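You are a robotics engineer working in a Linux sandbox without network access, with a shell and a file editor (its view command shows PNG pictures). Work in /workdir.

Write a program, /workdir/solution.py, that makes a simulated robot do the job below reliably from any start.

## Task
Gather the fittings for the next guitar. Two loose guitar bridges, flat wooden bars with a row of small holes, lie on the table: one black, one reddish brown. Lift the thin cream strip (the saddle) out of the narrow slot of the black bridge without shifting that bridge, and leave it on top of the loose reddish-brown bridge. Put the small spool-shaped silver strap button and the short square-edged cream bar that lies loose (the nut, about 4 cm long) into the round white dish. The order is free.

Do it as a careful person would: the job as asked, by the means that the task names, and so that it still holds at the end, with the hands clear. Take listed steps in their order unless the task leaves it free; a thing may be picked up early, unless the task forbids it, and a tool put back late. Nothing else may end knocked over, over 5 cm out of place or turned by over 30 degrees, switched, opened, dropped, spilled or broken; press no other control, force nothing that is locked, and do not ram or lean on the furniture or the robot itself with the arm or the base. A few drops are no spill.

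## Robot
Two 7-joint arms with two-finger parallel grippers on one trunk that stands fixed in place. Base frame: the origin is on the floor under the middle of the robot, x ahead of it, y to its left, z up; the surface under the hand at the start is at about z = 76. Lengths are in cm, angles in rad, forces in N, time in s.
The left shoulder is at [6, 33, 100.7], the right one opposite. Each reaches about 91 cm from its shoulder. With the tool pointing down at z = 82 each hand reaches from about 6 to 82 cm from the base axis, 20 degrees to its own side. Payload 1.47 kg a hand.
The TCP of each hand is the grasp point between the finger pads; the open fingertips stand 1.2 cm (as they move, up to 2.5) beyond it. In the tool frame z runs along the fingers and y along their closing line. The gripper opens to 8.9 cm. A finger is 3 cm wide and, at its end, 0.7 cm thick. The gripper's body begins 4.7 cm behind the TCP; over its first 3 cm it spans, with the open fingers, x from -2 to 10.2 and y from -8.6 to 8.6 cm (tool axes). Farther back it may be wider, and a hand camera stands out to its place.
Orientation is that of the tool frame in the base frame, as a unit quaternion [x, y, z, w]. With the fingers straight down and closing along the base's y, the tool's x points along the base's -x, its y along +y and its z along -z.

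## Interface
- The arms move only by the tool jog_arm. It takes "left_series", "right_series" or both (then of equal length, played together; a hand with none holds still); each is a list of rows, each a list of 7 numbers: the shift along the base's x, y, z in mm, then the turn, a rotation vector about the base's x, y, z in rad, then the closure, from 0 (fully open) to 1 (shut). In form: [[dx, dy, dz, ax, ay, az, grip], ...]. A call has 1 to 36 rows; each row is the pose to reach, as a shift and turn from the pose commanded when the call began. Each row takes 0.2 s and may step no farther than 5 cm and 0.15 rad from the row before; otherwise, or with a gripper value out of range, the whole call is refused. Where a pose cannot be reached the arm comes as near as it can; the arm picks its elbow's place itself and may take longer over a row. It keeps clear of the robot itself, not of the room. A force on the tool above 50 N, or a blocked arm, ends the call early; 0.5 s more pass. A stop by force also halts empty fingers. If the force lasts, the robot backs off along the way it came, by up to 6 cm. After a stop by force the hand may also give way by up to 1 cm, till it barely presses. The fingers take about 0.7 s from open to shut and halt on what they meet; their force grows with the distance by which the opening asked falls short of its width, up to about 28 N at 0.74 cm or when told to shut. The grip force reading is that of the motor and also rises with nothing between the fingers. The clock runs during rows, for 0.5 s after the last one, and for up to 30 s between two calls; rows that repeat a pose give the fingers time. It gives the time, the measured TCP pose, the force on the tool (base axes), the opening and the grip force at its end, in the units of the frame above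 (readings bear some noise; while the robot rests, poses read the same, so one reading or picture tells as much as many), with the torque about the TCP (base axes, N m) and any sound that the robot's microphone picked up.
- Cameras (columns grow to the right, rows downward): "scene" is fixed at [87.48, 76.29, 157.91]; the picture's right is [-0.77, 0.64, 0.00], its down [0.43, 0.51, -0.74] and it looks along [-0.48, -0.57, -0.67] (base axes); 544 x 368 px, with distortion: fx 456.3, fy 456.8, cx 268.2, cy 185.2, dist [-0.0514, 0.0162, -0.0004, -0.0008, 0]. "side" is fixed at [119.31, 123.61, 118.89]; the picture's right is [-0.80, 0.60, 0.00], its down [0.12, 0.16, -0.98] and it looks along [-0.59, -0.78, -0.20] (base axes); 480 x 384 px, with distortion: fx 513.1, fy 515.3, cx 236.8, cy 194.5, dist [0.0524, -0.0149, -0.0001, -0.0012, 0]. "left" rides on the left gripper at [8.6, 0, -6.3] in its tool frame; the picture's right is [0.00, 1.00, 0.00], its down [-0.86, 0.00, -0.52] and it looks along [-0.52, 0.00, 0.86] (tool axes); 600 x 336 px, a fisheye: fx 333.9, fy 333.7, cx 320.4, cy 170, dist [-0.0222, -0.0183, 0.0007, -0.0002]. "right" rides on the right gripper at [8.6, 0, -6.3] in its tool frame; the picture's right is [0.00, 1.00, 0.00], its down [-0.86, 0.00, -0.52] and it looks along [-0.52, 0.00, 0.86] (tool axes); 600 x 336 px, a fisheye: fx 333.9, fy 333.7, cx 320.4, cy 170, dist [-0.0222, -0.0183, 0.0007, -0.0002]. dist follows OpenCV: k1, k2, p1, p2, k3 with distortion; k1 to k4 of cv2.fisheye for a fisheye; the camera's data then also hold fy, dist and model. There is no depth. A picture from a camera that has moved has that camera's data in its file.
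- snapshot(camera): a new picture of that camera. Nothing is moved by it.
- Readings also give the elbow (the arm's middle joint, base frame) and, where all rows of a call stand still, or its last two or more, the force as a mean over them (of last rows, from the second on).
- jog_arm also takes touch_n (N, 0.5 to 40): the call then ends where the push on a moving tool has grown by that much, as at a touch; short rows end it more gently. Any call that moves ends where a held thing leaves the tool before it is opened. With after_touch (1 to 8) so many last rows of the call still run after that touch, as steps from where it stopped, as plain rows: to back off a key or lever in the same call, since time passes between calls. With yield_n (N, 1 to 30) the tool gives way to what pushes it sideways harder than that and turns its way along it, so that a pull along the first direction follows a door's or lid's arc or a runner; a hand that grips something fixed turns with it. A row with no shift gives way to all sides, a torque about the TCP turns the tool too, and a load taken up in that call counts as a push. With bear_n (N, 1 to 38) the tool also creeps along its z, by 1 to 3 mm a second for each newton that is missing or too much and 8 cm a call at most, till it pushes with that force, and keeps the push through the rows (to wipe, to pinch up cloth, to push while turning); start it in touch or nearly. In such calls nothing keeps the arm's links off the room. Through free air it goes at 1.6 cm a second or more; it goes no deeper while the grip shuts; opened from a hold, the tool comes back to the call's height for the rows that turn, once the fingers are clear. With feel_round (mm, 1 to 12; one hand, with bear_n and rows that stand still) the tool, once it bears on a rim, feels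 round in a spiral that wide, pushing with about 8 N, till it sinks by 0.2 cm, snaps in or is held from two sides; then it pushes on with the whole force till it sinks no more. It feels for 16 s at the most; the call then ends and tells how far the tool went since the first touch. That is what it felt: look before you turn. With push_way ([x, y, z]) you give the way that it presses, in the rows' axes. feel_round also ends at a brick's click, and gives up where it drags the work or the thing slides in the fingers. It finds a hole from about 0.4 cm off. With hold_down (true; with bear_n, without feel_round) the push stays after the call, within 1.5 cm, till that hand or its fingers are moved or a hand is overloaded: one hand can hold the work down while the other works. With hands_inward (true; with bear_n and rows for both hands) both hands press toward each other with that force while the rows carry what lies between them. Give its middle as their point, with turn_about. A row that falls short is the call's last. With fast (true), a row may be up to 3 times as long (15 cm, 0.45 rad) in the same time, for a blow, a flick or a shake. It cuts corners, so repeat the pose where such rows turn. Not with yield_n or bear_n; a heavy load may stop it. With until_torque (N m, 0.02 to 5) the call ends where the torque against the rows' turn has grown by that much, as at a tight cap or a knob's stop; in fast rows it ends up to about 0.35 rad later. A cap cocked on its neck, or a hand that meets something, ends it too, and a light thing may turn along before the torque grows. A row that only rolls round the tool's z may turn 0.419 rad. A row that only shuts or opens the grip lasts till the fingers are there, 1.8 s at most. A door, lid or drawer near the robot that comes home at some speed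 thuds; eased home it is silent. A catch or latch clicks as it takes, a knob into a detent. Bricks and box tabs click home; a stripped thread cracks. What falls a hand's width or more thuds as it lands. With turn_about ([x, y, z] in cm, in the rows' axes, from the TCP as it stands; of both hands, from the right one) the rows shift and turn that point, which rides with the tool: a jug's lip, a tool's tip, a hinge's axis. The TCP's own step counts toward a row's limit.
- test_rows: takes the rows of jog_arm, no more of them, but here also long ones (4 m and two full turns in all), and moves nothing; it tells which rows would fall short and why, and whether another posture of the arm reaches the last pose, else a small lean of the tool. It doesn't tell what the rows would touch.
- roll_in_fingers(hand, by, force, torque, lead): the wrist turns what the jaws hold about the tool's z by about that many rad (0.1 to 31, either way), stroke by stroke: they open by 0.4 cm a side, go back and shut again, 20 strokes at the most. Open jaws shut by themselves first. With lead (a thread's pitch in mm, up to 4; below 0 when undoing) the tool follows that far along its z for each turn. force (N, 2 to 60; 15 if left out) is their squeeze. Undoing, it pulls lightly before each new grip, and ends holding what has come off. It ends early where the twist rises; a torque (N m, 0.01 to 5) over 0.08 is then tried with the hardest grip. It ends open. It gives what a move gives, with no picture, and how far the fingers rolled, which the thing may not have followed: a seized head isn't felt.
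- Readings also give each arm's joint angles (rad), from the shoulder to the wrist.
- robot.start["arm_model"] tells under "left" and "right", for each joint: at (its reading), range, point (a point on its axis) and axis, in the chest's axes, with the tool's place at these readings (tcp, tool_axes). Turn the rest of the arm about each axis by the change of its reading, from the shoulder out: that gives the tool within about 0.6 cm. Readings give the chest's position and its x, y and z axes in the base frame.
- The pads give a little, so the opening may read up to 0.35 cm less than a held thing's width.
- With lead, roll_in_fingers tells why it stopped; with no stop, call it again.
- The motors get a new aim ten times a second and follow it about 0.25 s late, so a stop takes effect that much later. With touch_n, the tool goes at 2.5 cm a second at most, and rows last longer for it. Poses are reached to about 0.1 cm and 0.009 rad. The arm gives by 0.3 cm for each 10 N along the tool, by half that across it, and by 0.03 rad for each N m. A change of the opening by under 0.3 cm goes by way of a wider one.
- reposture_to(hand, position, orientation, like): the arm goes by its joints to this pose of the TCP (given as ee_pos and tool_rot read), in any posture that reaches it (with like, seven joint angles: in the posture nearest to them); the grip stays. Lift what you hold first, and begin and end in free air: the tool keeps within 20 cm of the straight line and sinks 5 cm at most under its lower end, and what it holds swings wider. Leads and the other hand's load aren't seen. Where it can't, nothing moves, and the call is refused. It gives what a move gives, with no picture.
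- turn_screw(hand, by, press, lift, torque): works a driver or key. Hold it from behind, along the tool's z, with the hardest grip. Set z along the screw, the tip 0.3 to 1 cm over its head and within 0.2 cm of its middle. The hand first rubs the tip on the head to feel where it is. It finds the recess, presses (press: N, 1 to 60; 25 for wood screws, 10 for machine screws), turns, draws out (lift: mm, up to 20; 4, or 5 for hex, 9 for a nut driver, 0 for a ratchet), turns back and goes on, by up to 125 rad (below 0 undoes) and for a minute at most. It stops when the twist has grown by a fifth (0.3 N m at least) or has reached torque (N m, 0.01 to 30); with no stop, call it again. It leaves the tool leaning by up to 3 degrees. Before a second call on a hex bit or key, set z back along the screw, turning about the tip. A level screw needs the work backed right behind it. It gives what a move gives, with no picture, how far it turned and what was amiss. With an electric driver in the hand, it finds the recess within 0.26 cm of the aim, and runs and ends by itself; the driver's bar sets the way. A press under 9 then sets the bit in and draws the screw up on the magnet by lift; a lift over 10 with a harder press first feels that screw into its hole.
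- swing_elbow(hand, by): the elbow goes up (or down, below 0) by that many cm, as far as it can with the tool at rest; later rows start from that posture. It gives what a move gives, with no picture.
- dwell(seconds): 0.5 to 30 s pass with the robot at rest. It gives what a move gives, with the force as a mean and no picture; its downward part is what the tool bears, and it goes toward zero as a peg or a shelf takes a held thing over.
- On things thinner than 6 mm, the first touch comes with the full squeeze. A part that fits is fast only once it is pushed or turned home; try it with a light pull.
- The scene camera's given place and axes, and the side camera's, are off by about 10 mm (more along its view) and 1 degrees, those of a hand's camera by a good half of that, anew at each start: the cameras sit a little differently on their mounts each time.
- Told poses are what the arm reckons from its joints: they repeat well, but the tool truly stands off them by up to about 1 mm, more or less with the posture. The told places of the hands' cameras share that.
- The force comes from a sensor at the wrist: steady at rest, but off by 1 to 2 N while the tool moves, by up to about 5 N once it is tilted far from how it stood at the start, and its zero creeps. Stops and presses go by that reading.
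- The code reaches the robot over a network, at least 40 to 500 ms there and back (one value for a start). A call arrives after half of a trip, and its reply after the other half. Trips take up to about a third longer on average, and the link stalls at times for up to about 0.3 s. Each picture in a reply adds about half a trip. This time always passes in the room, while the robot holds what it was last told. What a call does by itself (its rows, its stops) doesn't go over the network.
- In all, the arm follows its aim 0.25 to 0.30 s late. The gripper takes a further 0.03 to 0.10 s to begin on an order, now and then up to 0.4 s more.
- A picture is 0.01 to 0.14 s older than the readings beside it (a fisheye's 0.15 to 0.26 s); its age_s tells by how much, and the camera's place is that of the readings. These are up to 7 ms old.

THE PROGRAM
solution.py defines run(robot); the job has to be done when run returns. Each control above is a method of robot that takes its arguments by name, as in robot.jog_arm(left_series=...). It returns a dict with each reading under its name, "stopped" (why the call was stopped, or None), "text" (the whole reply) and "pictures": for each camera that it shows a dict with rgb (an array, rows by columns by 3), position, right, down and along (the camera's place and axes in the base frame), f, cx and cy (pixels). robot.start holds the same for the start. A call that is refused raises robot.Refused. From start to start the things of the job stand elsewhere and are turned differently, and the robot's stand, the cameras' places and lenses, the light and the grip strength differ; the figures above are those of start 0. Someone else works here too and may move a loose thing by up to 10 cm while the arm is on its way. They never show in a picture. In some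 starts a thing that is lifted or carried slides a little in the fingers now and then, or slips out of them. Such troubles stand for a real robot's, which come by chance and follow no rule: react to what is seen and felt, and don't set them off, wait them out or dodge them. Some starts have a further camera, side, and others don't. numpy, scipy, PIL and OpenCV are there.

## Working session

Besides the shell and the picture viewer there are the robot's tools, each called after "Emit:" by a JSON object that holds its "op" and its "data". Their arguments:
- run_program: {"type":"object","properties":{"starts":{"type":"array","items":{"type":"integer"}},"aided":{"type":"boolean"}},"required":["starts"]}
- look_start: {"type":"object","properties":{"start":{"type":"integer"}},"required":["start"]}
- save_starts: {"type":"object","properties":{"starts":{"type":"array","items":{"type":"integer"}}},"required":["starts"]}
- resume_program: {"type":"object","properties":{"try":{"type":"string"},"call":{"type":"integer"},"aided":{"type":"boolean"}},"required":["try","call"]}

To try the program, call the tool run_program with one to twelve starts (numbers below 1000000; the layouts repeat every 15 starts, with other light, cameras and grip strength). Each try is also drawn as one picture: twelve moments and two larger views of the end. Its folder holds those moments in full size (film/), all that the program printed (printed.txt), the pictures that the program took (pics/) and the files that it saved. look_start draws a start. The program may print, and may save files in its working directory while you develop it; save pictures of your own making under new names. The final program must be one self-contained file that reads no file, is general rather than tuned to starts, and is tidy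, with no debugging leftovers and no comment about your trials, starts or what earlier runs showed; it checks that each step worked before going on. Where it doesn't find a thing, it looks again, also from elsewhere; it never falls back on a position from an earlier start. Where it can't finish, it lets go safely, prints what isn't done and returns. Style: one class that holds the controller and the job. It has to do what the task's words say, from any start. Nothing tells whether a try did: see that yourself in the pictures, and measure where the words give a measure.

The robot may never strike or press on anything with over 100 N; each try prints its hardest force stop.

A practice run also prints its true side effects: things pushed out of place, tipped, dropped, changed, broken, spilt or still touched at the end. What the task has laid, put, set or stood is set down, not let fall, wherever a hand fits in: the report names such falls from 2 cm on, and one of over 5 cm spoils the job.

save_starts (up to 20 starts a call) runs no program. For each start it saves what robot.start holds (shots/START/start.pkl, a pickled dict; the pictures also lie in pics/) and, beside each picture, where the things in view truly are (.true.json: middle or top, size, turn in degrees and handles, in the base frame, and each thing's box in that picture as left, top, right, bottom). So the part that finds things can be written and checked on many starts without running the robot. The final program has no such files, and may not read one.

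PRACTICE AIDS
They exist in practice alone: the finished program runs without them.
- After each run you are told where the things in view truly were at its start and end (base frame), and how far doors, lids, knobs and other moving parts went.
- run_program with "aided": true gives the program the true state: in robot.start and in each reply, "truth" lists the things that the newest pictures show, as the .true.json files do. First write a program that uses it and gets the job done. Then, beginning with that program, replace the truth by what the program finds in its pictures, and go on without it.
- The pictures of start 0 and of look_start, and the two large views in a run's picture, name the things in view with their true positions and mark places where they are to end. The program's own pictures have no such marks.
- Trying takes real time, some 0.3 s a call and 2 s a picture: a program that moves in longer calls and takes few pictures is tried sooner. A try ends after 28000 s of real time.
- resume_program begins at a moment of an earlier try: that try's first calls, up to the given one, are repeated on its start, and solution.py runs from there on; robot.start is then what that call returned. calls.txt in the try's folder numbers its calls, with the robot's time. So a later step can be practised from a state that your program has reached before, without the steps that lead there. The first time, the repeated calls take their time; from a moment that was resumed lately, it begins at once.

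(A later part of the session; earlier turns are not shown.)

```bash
        self.handled.add(item)
        self.set_at_goal.discard(item)
        self.missed_grips[item] = 0
        below = gap + (0.55 if thing.kind == "seated" else 0)
        self.held = SimpleNamespace(
            item=item, hand=hand, thing=thing, width=self.opening(hand), turn=grip.turn, overhang=grip.overhang,
            below=below, drop=fingertip(grip.span) + below, ahead=(thing.xy - xy) @ axis(yaw))
        self.rise(hand, self.aim[hand][2] + 0.8, speed=0.2)
        self.rise(hand, TABLE + CARRY_GAP + self.held.drop, speed=1.0)
        if thing.kind == "seated":
            view = self.look(hand)
            if self.hole_row(view, thing, self.aim[hand][2] - z) > self.hole_row(view, thing) + 0.5:
                self.feel_down(hand, z)
                self.release(thing.base)
                raise LookupError("the black bridge comes up with the saddle")

    def carry(self, xy, yaws, short_by=0.0):
        """Takes the load, low over the table, to above xy or so much short of it."""
        held = self.held
        z = TABLE + CARRY_GAP + held.drop
        corners = self.carry_route(held.hand, xy, avoid_dish=GOALS[held.item] != "dish")
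        options = [np.r_[xy - (held.ahead + short_by) * axis(yaw), z, yaw] for yaw in yaws]
        self.travel(held.hand, options, lambda pose: [np.r_[corner, z] for corner in corners], speed=1.5)

    def release(self, base):
        held, self.held = self.held, None
        hand, height = held.hand, held.thing.top - held.thing.base
        kind = "upright" if held.thing.kind == "seated" else held.thing.kind
        x, y, z, yaw = self.aim[hand]
        self.known[held.item] = SimpleNamespace(kind=kind, xy=(x, y) + held.ahead * axis(yaw), yaw=yaw + held.turn,
                                                base=base, top=base + height)
        self.set_opening(hand, self.opening(hand) + (1.0 if held.item == "saddle" else 0.6), wait=True)
        self.rise(hand, max(z + 2, TABLE + 7.5), speed=0.7)

    def set_down(self, xy, yaw, base, leeway):
        """Lowers the load till it rests and lets go; not if it meets something more than leeway too high."""
        held = self.held
        hand, expected = held.hand, base + held.drop
        travel_z = self.aim[hand][2]
        self.glide(hand, np.r_[xy - held.ahead * axis(yaw), travel_z, yaw], speed=1.0)
        z = self.feel_down(hand, expected)
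        if z is not None and held.item == "saddle" and expected + 0.3 < z < expected + 2:
            z = self.feel_down(hand, expected, force=8)  # rights a strip that has tilted in the fingers
        if z is None or z > expected + leeway:
            self.rise(hand, travel_z, speed=1.0)
            return False
        self.release(base)
        return True

    def set_aside(self, hands):
        """Puts the load on a free part of the bench, to be taken again with a better grip or by the other hand."""
        hand = self.held.hand
        for _ in range(3):
            xy = self.free_spot(self.aim[hand], hands)
            self.carry(xy, [self.easy_yaw(hand, xy)])
            if self.set_down(xy, self.aim[hand][3], TABLE, 0.8):
                return
            self.known[f"obstacle {len(self.known)}"] = SimpleNamespace(xy=xy, yaw=None)
        raise RuntimeError("no free place to put it")

    def place_in(self, goal):
        """Where and along which line the load is to lie; in the dish, the two parts go side by side."""
        item = self.held.item
        if item == "saddle":
            return goal.xy, goal.yaw + self.held.turn
        other = "nut" if item == "button" else "button"
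        if other in self.set_at_goal and self.known[other].yaw is not None:
            across = axis(self.known[other].yaw + np.pi / 2)
            return goal.xy - 0.5 * across * np.sign(self.known[other].in_dish @ across), self.known[other].yaw
        yaw = self.easy_yaw(self.held.hand, goal.xy)
        return goal.xy + 0.55 * axis(yaw + np.pi / 2), yaw

    def place(self):
        item, hand = self.held.item, self.held.hand
        name = GOALS[item]
        fits = item == "saddle" or (self.held.width < 2.6 and abs(self.held.ahead) < 0.6)
        refusals = 0
        for _ in range(6):
            goal = self.known[name]
            if not fits or refusals > 1 or not self.reaches(hand, goal.xy):
                break
            xy, yaw = self.place_in(goal)
            self.carry(xy, [yaw, yaw + np.pi], short_by=3.0 if name == "rosewood" else 0.0)
            found = self.find(name, self.look(hand), goal.xy, 12)
            if not found or found[0].score < LIKELY:
                self.locate(name)
                continue
            self.known[name] = found[0]
            if found[0].score < SURE or not self.same_place(found[0], goal, 1.5):
                continue
            xy, yaw = self.place_in(found[0])
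            yaw = self.aim[hand][3] + wrap(yaw - self.aim[hand][3], np.pi)
            if self.set_down(xy, yaw, TABLE + (DISH_FLOOR if name == "dish" else ROSEWOOD_TOP), 1.6 if name == "dish" else 0.8):
                self.known[item].in_dish = self.known[item].xy - found[0].xy
                self.set_at_goal.add(item)
                return
            refusals += 1
        self.set_aside({hand, self.hand_for_goal(name)})

    def hand_for_goal(self, name):
        xy = self.known[name].xy
        return self.held.hand if self.reaches(self.held.hand, xy) else min(HANDS, key=lambda h: distance(xy, self.shoulder[h]))

    # ------------------------------------------------------------------ the job

    def arrived(self, item):
        """Looks whether the item lies where it is to end."""
        _, view = self.locate(GOALS[item])
        goal = self.known[GOALS[item]]
        if item == "saddle":
            for thing in [t for kind in ("upright", "flat") for t in self.find_bars(view, kind, goal.xy, 3, ROSEWOOD_TOP)]:
                ends = placed(np.r_[thing.xy, thing.yaw], [(-3.4, 0), (3.4, 0)])[0] - goal.xy
                if thing.score > LIKELY and (abs(placed([0, 0, -goal.yaw], ends)) < (6.5, 1.7)).all():
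                    return True
        else:
            inside = (self.find_button(view, goal.xy, 2, DISH_FLOOR) if item == "button"
                      else self.find_bars(view, "nut", goal.xy, 1.5, DISH_FLOOR))
            inside = [t for t in inside if t.score > 0.25 and distance(t.xy, goal.xy) < (2.3 if item == "button" else 1.6)]
            outside = [t for t in self.find(item, view, goal.xy, 13) if t.score > SURE]
            if not outside and inside:
                self.known[item] = max(inside, key=lambda thing: thing.score)
                self.known[item].in_dish = self.known[item].xy - goal.xy
                self.set_at_goal.add(item)
            if not outside and item in self.set_at_goal:  # in the dish, one part may hide the other
                return True
        self.set_at_goal.discard(item)
        return False

    def let_go(self):
        """Sets down whatever is still held, where the hand is."""
        if self.held:
            self.feel_down(self.held.hand, TABLE + self.held.drop)
            self.release(TABLE)

    def deliver(self, item):
        name = GOALS[item]
        for _ in range(10):
            try:
                if self.held:
                    self.set_aside({self.held.hand})
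                if name not in self.known:
                    self.locate(name)
                near_goal = item in self.handled and distance(self.known[item].xy, self.known[name].xy) < 10
                if (item in self.set_at_goal or near_goal) and self.arrived(item):
                    return True
                hand, _ = self.locate(item)
                self.pick(hand, item)
                self.place()
            except (RuntimeError, self.robot.Refused) as trouble:
                print(f"{item}: {trouble}; trying again")
            except LookupError as trouble:
                print(f"{item}: {trouble}")
                break
        return False

    def run(self):
        done = dict.fromkeys(GOALS, False)
        try:
            self.take_hand("right")
            for name in ("dish", "rosewood", "nut", "button"):
                for thing in self.candidates(name, self.overview["right"])[:1]:
                    self.known[name] = thing
            for item in GOALS:
                done[item] = self.deliver(item)
                self.let_go()
        except (RuntimeError, self.robot.Refused) as trouble:
            print(f"stopped: {trouble}")
        for step in (self.let_go, lambda: self.park("left"), lambda: self.park("right")):
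            try:
                step()
            except (RuntimeError, self.robot.Refused) as trouble:
                print(f"while clearing the hands: {trouble}")
        undone = [f"the {item} is not {'in the dish' if GOALS[item] == 'dish' else 'on the rosewood bridge'}"
                  for item in GOALS if not done[item]]
        print("Not done: " + "; ".join(undone) if undone else "All three fittings are in place.")


def run(robot):
    FittingsJob(robot).run()
E
cat > dev/off.py <<'E'
import sys,time,types; sys.path.insert(0,'dev')
from main import *; from data import *
def job(st): return FittingsJob(types.SimpleNamespace(start=st))
def view(J,e): return J.make_view(e['hand'],e['pic'],e['width'])
E
cat > dev/t7.py <<'E'
from off import *
FIX=pickle.load(open('dev/fix.pkl','rb')); np.set_printoptions(suppress=True,linewidth=200)
A=[]
for s,st,L in runs():
    J=job(st); J.camera_fix=FIX[s]; o=[]
    for h in HANDS:
        vs=[view(J,e) for e in L if e['hand']==h and e['tag']=='survey']
        r=J.finger_rays(vs); o.append(np.full(3,np.nan) if r is None else J.finger_errors(vs[0],r,FIX[s][h]))
    A.append(np.r_[o[0],o[1]]); print(s,A[-1].round(2))
print(np.nanmedian(A,0))
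E
python3 dev/t7.py
```

```text
1 [ 0.    0.    0.05  0.    0.15 -0.04]
2 [ 0.    0.    0.23 -0.    0.02  0.05]
3 [-0.    0.02  0.27 -0.   -0.04  0.19]
4 [0.01 0.03 0.46 0.   0.14 0.06]
5 [-0.   -0.01  0.2   0.01  0.03  0.04]
6 [-0.   -0.02  0.3  -0.   -0.03  0.03]
7 [-0.    0.    0.39 -0.    0.05  0.05]
8 [-0.    0.    0.4  -0.    0.    0.03]
9 [-0.01 -0.01  0.38 -0.    0.   -0.03]
10 [  nan   nan   nan -0.    0.05  0.05]
11 [ 0.   -0.02  0.01 -0.    0.09  0.05]
12 [-0.01  0.03  0.08 -0.   -0.14 -0.03]
13 [  nan   nan   nan -0.    0.07  0.08]
14 [-0.01  0.01  0.43 -0.    0.1   0.32]
15 [0.   0.   0.21 0.   0.15 0.89]
[-0.0007292   0.00057017  0.26908373 -0.00085162  0.04658458  0.05224913]
```

```bash
cd /workdir; ls; ls dev runs; wc -l dev/main.py; cat dev/main.py
```

```text
dev
dev_list.py
pics
runs
shots
solution.py
start0
dev:
base.py
data.py
det.py
e1.py
e2.py
e3.py
fix.pkl
main.py
mont.py
off.py
t1.py
t2.py
t3.py
t4.py
t5.py
t6.py
t7.py
vis.py

runs:
002_start0
003_start0
004_start1
004_start14
004_start4
005_start10
005_start11
005_start12
005_start13
005_start15
005_start2
005_start3
005_start5
005_start6
005_start7
005_start8
005_start9
1030 dev/main.py
"""Gather guitar fittings: nut and strap button into the dish, the saddle onto the rosewood bridge.

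Everything is found with the hand cameras, which are first calibrated against the table and the
fingers. Heights are found by touch. A hand pose is (x, y, z, yaw) with the tool pointing down;
the hand camera then stands back from the fingers, against the yaw direction. Lengths are in cm.
"""
from types import SimpleNamespace

import cv2
import numpy as np
from scipy import ndimage, sparse
from scipy.optimize import least_squares
from scipy.sparse.csgraph import dijkstra
from scipy.spatial.transform import Rotation

HANDS = ("left", "right")
GOALS = {"nut": "dish", "button": "dish", "saddle": "rosewood"}
TABLE = 76.0

# Arm and gripper.
ARM_SPAN, WRIST_OUT, WRIST_UP = 64.3, 7.6, 24.7
FULL_OPENING, LOOK_OPENING = 8.9, 2.5
FINGER_FRONT, FINGER_THICK = 1.3, 0.75
CARRY_GAP = 4.4  # under a carried thing: just over the dish's rim
TOUCH = 2.5  # N

# Colours as (ln R/G, ln G/B).
WOOD, CREAM, ROSE = np.array([0.11, 0.24]), np.array([-0.02, 0.04]), np.array([0.30, -0.05])

# Length, width and height of each way a bar can lie; "seated" is the saddle in its slot.
BARS = {"nut": (4.3, 0.9, 0.6), "seated": (7.2, 0.3, 0.4), "upright": (7.2, 0.3, 0.9),
        "flat": (7.2, 0.9, 0.3), "rosewood": (17.0, 4.0, 0.55)}
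BUTTON = (2.3, 1.5)
RIM, DISH_HEIGHT, DISH_FLOOR = 3.27, 3.5, 0.8
ROSEWOOD_TOP, EBONY_TOP = 0.9, 1.1
HOLE_PITCH, HOLE_ASIDE = 1.08, 1.3
SURE, LIKELY = 0.55, 0.35  # detection scores

# Overlapping views, turned against each other, for calibration and search; then views from elsewhere.
SURVEY = {"right": [(34, -14, 106, -0.3), (56, -10, 101, -0.3), (62, -6, 99, -1.5), (66, -12, 96, -2.7)],
          "left": [(58, 6, 101, -2.7), (64, 16, 99, -1.6), (62, 18, 100, -0.6)]}
WIDER_SURVEY = {"right": [(44, -2, 104, -1.6), (46, -24, 104, -1.6), (46, -42, 104, -2.2), (58, -26, 100, -3.0)],
                "left": [(44, 4, 104, -2.2), (64, 2, 96, -1.6), (64, 30, 101, -1.2), (58, 28, 104, -0.4)]}
GRID = np.dstack(np.meshgrid(np.arange(10.0, 91), np.arange(-65.0, 56)))  # 1 cm cells for routes


def axis(yaw):
    """Unit vector(s) in the table's plane."""
    return np.stack([np.cos(yaw), np.sin(yaw)], -1)


def wrap(angle, period=2 * np.pi):
    return (angle + period / 2) % period - period / 2


def distance(a, b):
    return np.linalg.norm(np.asarray(a)[..., :2] - np.asarray(b)[..., :2], axis=-1)


def placed(poses, local):
    """Points given in a thing's own axes, for each of its poses (x, y, yaw)."""
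    poses, local = np.atleast_2d(poses), np.asarray(local)
    along, across = axis(poses[:, 2:]), axis(poses[:, 2:] + np.pi / 2)
    return poses[:, None, :2] + local[..., :1] * along + local[..., 1:] * across


def mean_seen(values):
    """Mean over the last axis that leaves out what was hidden (NaN)."""
    seen = np.isfinite(values)
    return np.where(seen, values, 0).sum(-1) / np.maximum(seen.sum(-1), 1)


def likeness(tone, tint, spread):
    return np.exp(-((tone[..., 1:] - tint) ** 2).sum(-1) / spread ** 2)


def peaks(poses, scores, apart, count):
    order, best = np.argsort(-scores), []
    while len(order) and len(best) < count:
        best.append(poses[order[0]])
        order = order[distance(poses[order], best[-1]) > apart]
    return best


def fingertip(opening):
    """How far the fingertips stand beyond the TCP; they swing on 5.5 cm links."""
    return np.sqrt(5.5 ** 2 - (opening / 2 - 0.88) ** 2) - 2.98


class FittingsJob:
    """The controller and the job. A step that fails raises RuntimeError and is tried afresh."""

    def __init__(self, robot):
        self.robot, self.state = robot, robot.start
        self.aim, self.closure, self.shoulder, self.wrist_sign, self.mount = {}, {}, {}, {}, {}
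        for hand in HANDS:
            self.aim[hand] = self.measured(hand)
            self.closure[hand] = 0.0
            model, picture = robot.start["arm_model"][hand], robot.start["pictures"][hand]
            self.shoulder[hand] = np.add(model["point"][0], robot.start["chest position"])
            self.wrist_sign[hand] = np.sign(model["axis"][6][2])
            tool = Rotation.from_quat(robot.start[hand + "_tool_rot"]).as_matrix()
            self.mount[hand] = (tool.T @ np.subtract(picture["position"], robot.start[hand + "_ee_pos"]),
                                tool.T @ np.c_[picture["right"], picture["down"], picture["along"]])
        self.camera_fix = {hand: np.zeros(6) for hand in HANDS}
        self.colour_cast = {hand: np.zeros(2) for hand in HANDS}
        self.overview = {}  # each hand's calibration views
        self.bench = np.zeros(GRID.shape[:2], bool)
        self.known = {}  # where each thing was last seen, put or lost
        self.handled, self.set_at_goal = set(), set()
        self.missed_grips = dict.fromkeys(GOALS, 0)
        self.parked = set()
        self.held = None

    # ------------------------------------------------------------------ motion

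    def measured(self, hand):
        tool = Rotation.from_quat(self.state[hand + "_tool_rot"]).as_matrix()
        return np.r_[self.state[hand + "_ee_pos"], np.arctan2(-tool[1, 0], -tool[0, 0])]

    def opening(self, hand):
        return self.state[hand + "_width"]

    def bearing(self, hand, point):
        d = np.asarray(point)[..., :2] - self.shoulder[hand][:2]
        return np.arctan2(d[..., 1], d[..., 0])

    def reach(self, hand, z=TABLE + 7.5):
        return WRIST_OUT + np.sqrt(ARM_SPAN ** 2 - (z + WRIST_UP - self.shoulder[hand][2]) ** 2)

    def reaches(self, hand, xy):
        return distance(xy, self.shoulder[hand]) <= self.reach(hand)

    def within_reach(self, hand, pose):
        pose, shoulder = np.array(pose, float), self.shoulder[hand][:2]
        pose[:2] = shoulder + (pose[:2] - shoulder) * min(1, self.reach(hand, pose[2]) / distance(pose, shoulder))
        return pose

    def series(self, hand, poses):
        steps = (np.array(poses) - self.aim[hand]).tolist()
        return {hand + "_series": [[10 * x, 10 * y, 10 * z, 0.0, 0.0, yaw, self.closure[hand]] for x, y, z, yaw in steps]}

    def jog(self, hand, poses, touch=None):
        """Plays the poses; tells whether a touch ended them. Raises if stopped otherwise or the load is lost."""
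        self.parked.discard(hand)
        for first in range(0, len(poses), 36):
            rows = np.array(poses[first:first + 36])
            self.state = self.robot.jog_arm(**self.series(hand, rows), **({"touch_n": touch} if touch else {}))
            stopped, reached, aim = self.state["stopped"], self.measured(hand), rows[-1]
            reached[3] = aim[3] + wrap(reached[3] - aim[3])
            touched = bool(touch and stopped and "left the tool" not in stopped)
            if touched:
                aim[2] = reached[2]
            astray = np.linalg.norm(reached[:3] - aim[:3]) > 0.45 or abs(reached[3] - aim[3]) > 0.05
            self.aim[hand] = reached if astray or (stopped and not touched) else aim
            self.check_load(hand)
            if touched:
                return True
            if stopped or astray:
                raise RuntimeError(stopped or f"the {hand} hand fell short of its pose")
        return False

    def check_load(self, hand):
        if self.held and self.held.hand == hand and self.opening(hand) < 0.45 * self.held.width:
            item, self.held = self.held.item, None
            self.known[item] = SimpleNamespace(kind="lost", xy=self.aim[hand][:2], yaw=None, top=TABLE + 0.5)
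            raise RuntimeError("it slipped out of the fingers")

    def path(self, hand, waypoints, speed):
        """Eased straight legs, along which the wrist's own angle changes evenly."""
        poses, a = [], self.aim[hand]
        for b in (self.within_reach(hand, w) for w in waypoints):
            swing = self.bearing(hand, b) - self.bearing(hand, a)
            turn = b[3] - a[3] - swing
            count = int(np.ceil(max(2, np.linalg.norm(b[:3] - a[:3]) / speed, (abs(turn) + 1.5 * abs(swing)) / 0.09)))
            t = (1 - np.cos(np.linspace(0, np.pi, count + 1)[1:])) / 2
            points = a[:3] + np.outer(t, b[:3] - a[:3])
            poses.extend(np.c_[points, a[3] + t * turn + self.bearing(hand, points) - self.bearing(hand, a)])
            a = b
        return poses

    def glide(self, hand, *waypoints, speed=3.0):
        self.jog(hand, self.path(hand, waypoints, speed))

    def rise(self, hand, z, speed=2.0):
        x, y, now, yaw = self.aim[hand]
        if z > now + 0.05:
            self.glide(hand, (x, y, z, yaw), speed=speed)

    def wrist_angle(self, hand, pose):
        """The last joint's angle to be expected at a pose; it ends at about +-3.05."""
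        now = self.wrist_sign[hand] * self.state[hand + "_joint angles"][6]
        return now + pose[3] - self.aim[hand][3] - self.bearing(hand, pose) + self.bearing(hand, self.aim[hand])

    def easy_yaw(self, hand, xy):
        """The yaw at xy that needs least turning while the wrist stays well off its ends."""
        angle = self.wrist_angle(hand, np.r_[xy, 0, 0])
        return np.clip(self.wrist_angle(hand, self.aim[hand]), -2.0, 2.0) - angle

    def travel(self, hand, options, route, speed=3.0):
        """Goes to the handiest reachable one of the poses; route(pose) gives the points on the way."""
        turned = [self.within_reach(hand, np.r_[p[:3], self.aim[hand][3] + wrap(p[3] - self.aim[hand][3]) + k * 2 * np.pi])
                  for p in options for k in (-1, 0, 1)]
        turned = [p for p in turned if abs(self.wrist_angle(hand, p)) < 3.5]
        turned.sort(key=lambda p: 0.1 * abs(p[3] - self.aim[hand][3]) + max(0, abs(self.wrist_angle(hand, p)) - 2.3))
        for pose in turned:
            points = np.array([self.aim[hand][:3], *route(pose), pose[:3]])
            gone = np.cumsum(distance(points[1:], points[:-1]) + 1e-3)
            swing = self.bearing(hand, points[1:]) - self.bearing(hand, points[0])
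            yaws = self.aim[hand][3] + swing + gone / gone[-1] * (pose[3] - self.aim[hand][3] - swing[-1])
            poses = self.path(hand, np.c_[points[1:], yaws], speed)
            trial = poses[::-(len(poses) // 30 + 1)][::-1]
            if "every row is in reach" in self.robot.test_rows(**self.series(hand, trial))["text"]:
                return self.jog(hand, poses)
        if self.held:
            raise RuntimeError("no way to carry it there")
        self.reposture(hand, turned[0])

    def reposture(self, hand, pose):
        self.rise(hand, TABLE + 24)
        above = self.within_reach(hand, np.r_[pose[:2], max(pose[2], TABLE + 24), pose[3]])
        turn = Rotation.from_euler("z", pose[3]) * Rotation.from_quat([0, 1, 0, 0])
        self.state = self.robot.reposture_to(hand=hand, position=above[:3].tolist(), orientation=turn.as_quat().tolist())
        self.aim[hand] = self.measured(hand)
        self.glide(hand, np.r_[pose[:3], self.aim[hand][3] + wrap(pose[3] - self.aim[hand][3])])

    def fly(self, hand, *options):
        """Travels over everything on the bench, and higher for a long way beyond it."""
        start = self.aim[hand]

        def route(pose):
            beyond = self.beyond_bench(start) or self.beyond_bench(pose)
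            far = distance(start, pose) > 6 or abs(pose[3] - start[3]) > 0.5
            z = max(start[2], pose[2], TABLE + (16 if beyond and far else 9))
            return [np.r_[p[:2], z] for p in (start, pose) if z > p[2] + 1]

        self.travel(hand, options, route)

    def park(self, hand):
        if hand not in self.parked:
            xy = self.shoulder[hand][:2] + (32, 18 * np.sign(self.shoulder[hand][1]))
            self.rise(hand, TABLE + 16)
            self.fly(hand, np.r_[xy, TABLE + 28, self.easy_yaw(hand, xy)])
            self.parked.add(hand)

    def set_opening(self, hand, width, wait=False):
        self.closure[hand] = float(np.clip(1 - width / FULL_OPENING, 0, 1))
        if wait:
            self.jog(hand, [self.aim[hand]])

    def feel_down(self, hand, expected, force=TOUCH):
        """Lowers the hand to a touch, slowest near the expected height. Gives the height, or None."""
        last = None
        for _ in range(4):
            x, y, z, yaw = self.aim[hand]
            rows = []
            while z > expected - 0.7:
                z -= 0.25 if z > expected + 0.7 else 0.1
                rows.append((x, y, z, yaw))
            if not self.jog(hand, rows, touch=force):
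                return None
            z = self.aim[hand][2]
            if z < expected + 0.3 or (last is not None and last - z < 0.15):  # an early touch must repeat
                break
            last = z
        return z

    # ------------------------------------------------------------------ routes

    def beyond_bench(self, point):
        return not self.bench.any() or point[0] > GRID[self.bench][:, 0].max()

    def map_bench(self, views):
        plans = [self.chart(view, GRID.mean((0, 1)), np.ptp(GRID, axis=(0, 1)) / 2, TABLE, res=1.0) for view in views]
        wood = np.zeros_like(self.bench)
        for plan in plans:
            like = likeness(plan.tone, WOOD, 0.11) > 0.5
            if like.any():
                wood |= like & (plan.tone[..., 0] > np.median(plan.tone[like][:, 0]) - 0.35)
        labels, count = ndimage.label(ndimage.binary_opening(wood | self.bench, iterations=2))
        if count:
            cells = np.argwhere(labels == 1 + np.bincount(labels.ravel())[1:].argmax())[:, ::-1].astype(np.int32)
            self.bench = cv2.fillConvexPoly(np.zeros(wood.shape, np.uint8), cv2.convexHull(cells), 1) > 0

    def carry_route(self, hand, goal, avoid_dish):
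        """Corners of a short way that keeps a load over the bench or the table behind it."""
        support = self.bench | (GRID[..., 0] >= GRID[self.bench][:, 0].max(initial=0))
        cost = 1 + 6 * np.clip(1 - ndimage.distance_transform_edt(support) / 7, 0, 1) ** 2 + 20 * ~support
        cost += 100 * ~self.reaches(hand, GRID)
        if avoid_dish and "dish" in self.known:
            cost += 4 * np.clip((9 - distance(GRID, self.known["dish"].xy)) / 3, 0, 1)
        index = np.arange(cost.size).reshape(cost.shape)
        links = []
        for di, dj in ((0, 1), (1, 0), (1, 1), (1, -1), (1, 2), (2, 1), (1, -2), (2, -1)):
            a, b = index[:-2, 2:-2].ravel(), np.roll(index, (-di, -dj), (0, 1))[:-2, 2:-2].ravel()
            links.append(np.c_[np.hypot(di, dj) * (cost.flat[a] + cost.flat[b]), a, b])
        weight, a, b = np.vstack(links).T
        graph = sparse.csr_matrix((weight, (a.astype(int), b.astype(int))), (cost.size, cost.size))
< truncated lines 346-795 >
...n [self.easy_yaw(hand, xy)]
        yaws = [yaw, yaw + np.pi]
        return [y for y in yaws if np.cos(y) > -0.35] if self.beyond_bench(xy) else yaws

    def look_closely(self, hand, thing):
        """A view from above the thing, with the hand turned along it."""
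        ahead, above = {"rosewood": (-1.5, 14), "lost": (0, 14), "seated": (0, 10)}.get(thing.kind, (3, 10))
        if not self.held:
            self.set_opening(hand, LOOK_OPENING)
        self.fly(hand, *[np.r_[thing.xy + ahead * axis(yaw), thing.top + above, yaw]
                         for yaw in self.yaws_for(hand, thing.xy, thing.yaw)])
        return self.look(hand)

    @staticmethod
    def same_place(a, b, tolerance):
        turned = a.yaw is not None and b.yaw is not None and abs(wrap(a.yaw - b.yaw, np.pi)) > 0.3
        return distance(a.xy, b.xy) < tolerance and not turned and (a.yaw is None) == (b.yaw is None)

    def locate(self, name):
        """Finds a thing and confirms it from close by. Gives the hand now over it and its view."""
        for guess in self.guesses(name, self.hand_for(name, self.known[name].xy) if name in self.known
                                  else self.hand_for(name, GRID.mean((0, 1)) * (1, 0))):
            for _ in range(3):
                hand = self.hand_for(name, guess.xy)
                self.take_hand(hand)
                view = self.look_closely(hand, guess)
                found = self.find(name, view, guess.xy, 13)
                if not found or found[0].score < LIKELY:
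                    break
                if found[0].score > SURE and self.same_place(found[0], guess, 1.5):
                    self.known[name] = found[0]
                    return hand, view
                guess = found[0]
        raise LookupError(f"the {name} was not found")

    # ------------------------------------------------------------------ picking and placing

    def base_under(self, thing):
        """The height of what a loose thing lies on: the rosewood bridge or the table."""
        bridge = self.known.get("rosewood")
        if bridge and thing.kind != "seated":
            along, across = abs(placed([0, 0, -bridge.yaw], [thing.xy - bridge.xy])[0, 0])
            if along < 8.5 and across < 2:
                return TABLE + (ROSEWOOD_TOP if along < 6 else 0.5)
        return thing.base

    def grips(self, item, thing):
        """Ways to take a thing: those clear of its neighbours first, the plain one across its middle before others."""
        length, width = BUTTON if item == "button" else BARS[thing.kind][:2]
        options = [(0.0, 0.0, width)]
        if thing.kind != "seated" and thing.yaw is not None:
            options += [(0.0, np.pi / 2, length)] + [(side * (length / 2 - 0.3), 0.0, width) for side in (-1, 1)]
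        grips = []
        for shift, turn, span in options:
            grip = SimpleNamespace(shift=shift, turn=turn, span=span, opening=span + (1.0 if span < 0.5 or turn else 1.4),
                                   overhang=width / 2 if turn else length / 2 + abs(shift))
            yaw = (thing.yaw or 0) + turn
            corners = [(x, side * (grip.opening / 2 + y)) for x in (-1.4, 0, 1.4) for side in (-1, 1) for y in (0, 0.9)]
            fingers = placed(np.r_[thing.xy + shift * axis(yaw), yaw], corners)[0]
            grip.blocked = "dish" in self.known and distance(fingers, self.known["dish"].xy).min() < RIM + 0.4
            grips.append(grip)
        return sorted(grips, key=lambda grip: grip.blocked)

    def pick(self, hand, item):
        thing = self.known[item]
        grips = self.grips(item, thing)
        grip = grips[self.missed_grips[item] % len(grips)]
        base = self.base_under(thing)
        tip, top = fingertip(grip.opening), thing.top + base - thing.base
        yaws = [self.aim[hand][3]] if thing.yaw is None else self.yaws_for(hand, thing.xy, thing.yaw + grip.turn)
        xy = thing.xy + grip.shift * axis(thing.yaw or 0)
        self.set_opening(hand, grip.opening)
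        hover = (TABLE + DISH_HEIGHT + 0.6 if grip.blocked or grip.turn else top + 2.0) + tip
        self.fly(hand, *[np.r_[xy, max(hover, top + 2.0 + tip), yaw] for yaw in yaws])

        # The last look, with the thing between the fingers, sets the line on which they close.
        view, yaw = self.look(hand), self.aim[hand][3]
        finder = self.find_button if item == "button" else lambda view, *where: self.find_bars(view, thing.kind, *where)
        again = [t for t in finder(view, thing.xy, 1.5, base - TABLE) if t.score > 0.3 and distance(t.xy, thing.xy) < 1.2]
        if again and not grip.turn:
            again = max(again, key=lambda t: t.score)
            across = axis(yaw + np.pi / 2)
            xy = xy + across * ((again.xy - thing.xy) @ across)
            if item != "button":
                yaw += wrap(again.yaw - yaw, np.pi)
        elif not again and not grip.turn and not grip.shift and not self.missed_grips[item]:
            self.missed_grips[item] += len(grips)
            raise RuntimeError("it is no longer under the hand")
        self.glide(hand, np.r_[xy, self.aim[hand][2], yaw])

        self.missed_grips[item] += 1
        if distance(self.aim[hand], xy) > 0.3:
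            raise RuntimeError("it lies out of reach")
        z = self.feel_down(hand, base + tip)
        if z is None or z - tip > base + 1.3:
            raise RuntimeError("the fingers did not come down beside it")
        stretch = fingertip(np.clip(1.76, grip.span, grip.opening)) - tip
        gap = 0.02 if thing.kind in ("seated", "flat") else 0.08
        self.jog(hand, [self.aim[hand] + (0, 0, stretch + gap, 0)])
        self.set_opening(hand, 0, wait=True)
        if not max(0.1, grip.span - 0.4) < self.opening(hand) < grip.span + 0.35:
            self.set_opening(hand, grip.opening, wait=True)
            raise RuntimeError("the fingers did not close on it")

        self.handled.add(item)
        self.set_at_goal.discard(item)
        self.missed_grips[item] = 0
        below = gap + (0.55 if thing.kind == "seated" else 0)
        self.held = SimpleNamespace(
            item=item, hand=hand, thing=thing, width=self.opening(hand), turn=grip.turn, overhang=grip.overhang,
            below=below, drop=fingertip(grip.span) + below, ahead=(thing.xy - xy) @ axis(yaw))
        self.rise(hand, self.aim[hand][2] + 0.8, speed=0.2)
        self.rise(hand, TABLE + CARRY_GAP + self.held.drop, speed=1.0)
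        if thing.kind == "seated":
            view = self.look(hand)
            if self.hole_row(view, thing, self.aim[hand][2] - z) > self.hole_row(view, thing) + 0.5:
                self.feel_down(hand, z)
                self.release(thing.base)
                raise LookupError("the black bridge comes up with the saddle")

    def carry(self, xy, yaws, short_by=0.0):
        """Takes the load, low over the table, to above xy or so much short of it."""
        held = self.held
        z = TABLE + CARRY_GAP + held.drop
        corners = self.carry_route(held.hand, xy, avoid_dish=GOALS[held.item] != "dish")
        options = [np.r_[xy - (held.ahead + short_by) * axis(yaw), z, yaw] for yaw in yaws]
        self.travel(held.hand, options, lambda pose: [np.r_[corner, z] for corner in corners], speed=1.5)

    def release(self, base):
        held, self.held = self.held, None
        hand, height = held.hand, held.thing.top - held.thing.base
        kind = "upright" if held.thing.kind == "seated" else held.thing.kind
        x, y, z, yaw = self.aim[hand]
        self.known[held.item] = SimpleNamespace(kind=kind, xy=(x, y) + held.ahead * axis(yaw), yaw=yaw + held.turn,
                                                base=base, top=base + height)
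        self.set_opening(hand, self.opening(hand) + (1.0 if held.item == "saddle" else 0.6), wait=True)
        self.rise(hand, max(z + 2, TABLE + 7.5), speed=0.7)

    def set_down(self, xy, yaw, base, leeway):
        """Lowers the load till it rests and lets go; not if it meets something more than leeway too high."""
        held = self.held
        hand, expected = held.hand, base + held.drop
        travel_z = self.aim[hand][2]
        self.glide(hand, np.r_[xy - held.ahead * axis(yaw), travel_z, yaw], speed=1.0)
        z = self.feel_down(hand, expected)
        if z is not None and held.item == "saddle" and expected + 0.3 < z < expected + 2:
            z = self.feel_down(hand, expected, force=8)  # rights a strip that has tilted in the fingers
        if z is None or z > expected + leeway:
            self.rise(hand, travel_z, speed=1.0)
            return False
        self.release(base)
        return True

    def set_aside(self, hands):
        """Puts the load on a free part of the bench, to be taken again with a better grip or by the other hand."""
        hand = self.held.hand
        for _ in range(3):
            xy = self.free_spot(self.aim[hand], hands)
            self.carry(xy, [self.easy_yaw(hand, xy)])
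            if self.set_down(xy, self.aim[hand][3], TABLE, 0.8):
                return
            self.known[f"obstacle {len(self.known)}"] = SimpleNamespace(xy=xy, yaw=None)
        raise RuntimeError("no free place to put it")

    def place_in(self, goal):
        """Where and along which line the load is to lie; in the dish, the two parts go side by side."""
        item = self.held.item
        if item == "saddle":
            return goal.xy, goal.yaw + self.held.turn
        other = "nut" if item == "button" else "button"
        if other in self.set_at_goal and self.known[other].yaw is not None:
            across = axis(self.known[other].yaw + np.pi / 2)
            return goal.xy - 0.5 * across * np.sign(self.known[other].in_dish @ across), self.known[other].yaw
        yaw = self.easy_yaw(self.held.hand, goal.xy)
        return goal.xy + 0.55 * axis(yaw + np.pi / 2), yaw

    def place(self):
        item, hand = self.held.item, self.held.hand
        name = GOALS[item]
        fits = item == "saddle" or (self.held.width < 2.6 and abs(self.held.ahead) < 0.6)
        refusals = 0
        for _ in range(6):
            goal = self.known[name]
            if not fits or refusals > 1 or not self.reaches(hand, goal.xy):
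                break
            xy, yaw = self.place_in(goal)
            self.carry(xy, [yaw, yaw + np.pi], short_by=3.0 if name == "rosewood" else 0.0)
            found = self.find(name, self.look(hand), goal.xy, 12)
            if not found or found[0].score < LIKELY:
                self.locate(name)
                continue
            self.known[name] = found[0]
            if found[0].score < SURE or not self.same_place(found[0], goal, 1.5):
                continue
            xy, yaw = self.place_in(found[0])
            yaw = self.aim[hand][3] + wrap(yaw - self.aim[hand][3], np.pi)
            if self.set_down(xy, yaw, TABLE + (DISH_FLOOR if name == "dish" else ROSEWOOD_TOP), 1.6 if name == "dish" else 0.8):
                self.known[item].in_dish = self.known[item].xy - found[0].xy
                self.set_at_goal.add(item)
                return
            refusals += 1
        self.set_aside({hand, self.hand_for_goal(name)})

    def hand_for_goal(self, name):
        xy = self.known[name].xy
        return self.held.hand if self.reaches(self.held.hand, xy) else min(HANDS, key=lambda h: distance(xy, self.shoulder[h]))

    # ------------------------------------------------------------------ the job

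    def arrived(self, item):
        """Looks whether the item lies where it is to end."""
        _, view = self.locate(GOALS[item])
        goal = self.known[GOALS[item]]
        if item == "saddle":
            for thing in [t for kind in ("upright", "flat") for t in self.find_bars(view, kind, goal.xy, 3, ROSEWOOD_TOP)]:
                ends = placed(np.r_[thing.xy, thing.yaw], [(-3.4, 0), (3.4, 0)])[0] - goal.xy
                if thing.score > LIKELY and (abs(placed([0, 0, -goal.yaw], ends)) < (6.5, 1.7)).all():
                    return True
        else:
            inside = (self.find_button(view, goal.xy, 2, DISH_FLOOR) if item == "button"
                      else self.find_bars(view, "nut", goal.xy, 1.5, DISH_FLOOR))
            inside = [t for t in inside if t.score > 0.25 and distance(t.xy, goal.xy) < (2.3 if item == "button" else 1.6)]
            outside = [t for t in self.find(item, view, goal.xy, 13) if t.score > SURE]
            if not outside and inside:
                self.known[item] = max(inside, key=lambda thing: thing.score)
                self.known[item].in_dish = self.known[item].xy - goal.xy
                self.set_at_goal.add(item)
            if not outside and item in self.set_at_goal:  # in the dish, one part may hide the other
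                return True
        self.set_at_goal.discard(item)
        return False

    def let_go(self):
        """Sets down whatever is still held, where the hand is."""
        if self.held:
            self.feel_down(self.held.hand, TABLE + self.held.drop)
            self.release(TABLE)

    def deliver(self, item):
        name = GOALS[item]
        for _ in range(10):
            try:
                if self.held:
                    self.set_aside({self.held.hand})
                if name not in self.known:
                    self.locate(name)
                near_goal = item in self.handled and distance(self.known[item].xy, self.known[name].xy) < 10
                if (item in self.set_at_goal or near_goal) and self.arrived(item):
                    return True
                hand, _ = self.locate(item)
                self.pick(hand, item)
                self.place()
            except (RuntimeError, self.robot.Refused) as trouble:
                print(f"{item}: {trouble}; trying again")
            except LookupError as trouble:
                print(f"{item}: {trouble}")
                break
        return False

    def run(self):
        done = dict.fromkeys(GOALS, False)
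        try:
            self.take_hand("right")
            for name in ("dish", "rosewood", "nut", "button"):
                for thing in self.candidates(name, self.overview["right"])[:1]:
                    self.known[name] = thing
            for item in GOALS:
                done[item] = self.deliver(item)
                self.let_go()
        except (RuntimeError, self.robot.Refused) as trouble:
            print(f"stopped: {trouble}")
        for step in (self.let_go, lambda: self.park("left"), lambda: self.park("right")):
            try:
                step()
            except (RuntimeError, self.robot.Refused) as trouble:
                print(f"while clearing the hands: {trouble}")
        undone = [f"the {item} is not {'in the dish' if GOALS[item] == 'dish' else 'on the rosewood bridge'}"
                  for item in GOALS if not done[item]]
        print("Not done: " + "; ".join(undone) if undone else "All three fittings are in place.")


def run(robot):
    FittingsJob(robot).run()
```

```bash
cd /workdir; cat dev/off.py dev/data.py dev/t7.py dev/mont.py dev/t5.py
```

```text
import sys,time,types; sys.path.insert(0,'dev')
from main import *; from data import *
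def job(st): return FittingsJob(types.SimpleNamespace(start=st))
def view(J,e): return J.make_view(e['hand'],e['pic'],e['width'])
import pickle,glob,re,numpy as np
from scipy.spatial.transform import Rotation
def runs(pat='runs/00[45]_start*'):
    for d in sorted(glob.glob(pat),key=lambda d:int(d.split('start')[1])):
        s=int(d.split('start')[1])
        yield s,pickle.load(open(f'shots/{s}/start.pkl','rb')),pickle.load(open(d+'/log.pkl','rb'))
from off import *
FIX=pickle.load(open('dev/fix.pkl','rb')); np.set_printoptions(suppress=True,linewidth=200)
A=[]
for s,st,L in runs():
    J=job(st); J.camera_fix=FIX[s]; o=[]
    for h in HANDS:
        vs=[view(J,e) for e in L if e['hand']==h and e['tag']=='survey']
        r=J.finger_rays(vs); o.append(np.full(3,np.nan) if r is None else J.finger_errors(vs[0],r,FIX[s][h]))
    A.append(np.r_[o[0],o[1]]); print(s,A[-1].round(2))
print(np.nanmedian(A,0))
import sys
from PIL import Image
def mont(files,out,cols=3,scale=1.0):
    ims=[Image.open(f).convert('RGB') for f in files]
    w=int(max(i.width for i in ims)*scale);h=int(max(i.height for i in ims)*scale)
    M=Image.new('RGB',(w*cols,h*((len(ims)+cols-1)//cols)))
    for k,i in enumerate(ims): M.paste(i.resize((int(i.width*scale),int(i.height*scale)),Image.LANCZOS),((k%cols)*w,(k//cols)*h))
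    M.save(out)
if __name__=='__main__':
    mont(sys.argv[4:],sys.argv[1],int(sys.argv[2]),float(sys.argv[3]))
import sys,time; sys.path.insert(0,'dev')
from det import *; from data import *
FIX=pickle.load(open('dev/fix.pkl','rb'))
kind=sys.argv[1]
name={'nut':'bone nut','seated':'bone saddle','rosewood':'rosewood bridge','dish':'glue dish','button':'strap button'}[kind]
tags={'nut':['look bone nut','hover bone nut'],'seated':['look bone saddle','hover bone saddle'],'rosewood':['over bone saddle','done bone saddle'],'dish':['over bone nut','over strap button','done strap button'],'button':['look strap button','hover strap button']}[kind]
t0=time.time()
for s,st,L in runs():
    V=Det(st); V.fix=FIX[s]; V.cast={}
    for h in V.fix: V.balance([V.make_view(h,e['pic'],e['width']) for e in L if e['hand']==h and e['tag']=='survey'])
    out=[]
    E=[e for e in L if e['tag']=='survey' and e['hand']==('left' if kind=='seated' else 'right')]+[[e for e in L if e['tag']==t][0] for t in tags if any(e['tag']==t for e in L)]
    for e in E:
        v=V.make_view(e['hand'],e['pic'],e['width']); t=e['truth'][name]; c=np.array(t['centre'][:2])
        centre,half=((55,-10),(35,45)) if e['tag']=='survey' else (c,12)
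        F=V.find_dish(v,centre,half) if kind=='dish' else V.find_button(v,centre,half) if kind=='button' else V.find_bars(v,kind,centre,half)
        good=[f for f in F if np.linalg.norm(f.xy-c)<1.2]; bad=[f for f in F if np.linalg.norm(f.xy-c)>2.5]
        o='--'
        if good:
            f=good[0]; a=np.radians(t['yaw']); d=f.xy-c
            o='%2d'%(f.score*99)
            if e['tag']!='survey': o+='(%+d,%+d,%s)'%(round(d@axis(a)*100),round(d@axis(a+np.pi/2)*100),'U' if f.yaw is None else '' if kind=='dish' else '%.1f'%np.degrees(wrap(f.yaw-a,np.pi)))
        out.append(o+'/%d'%(bad[0].score*99 if bad else 0))
    print('%2d'%s,' '.join(out))
print(time.time()-t0)
```

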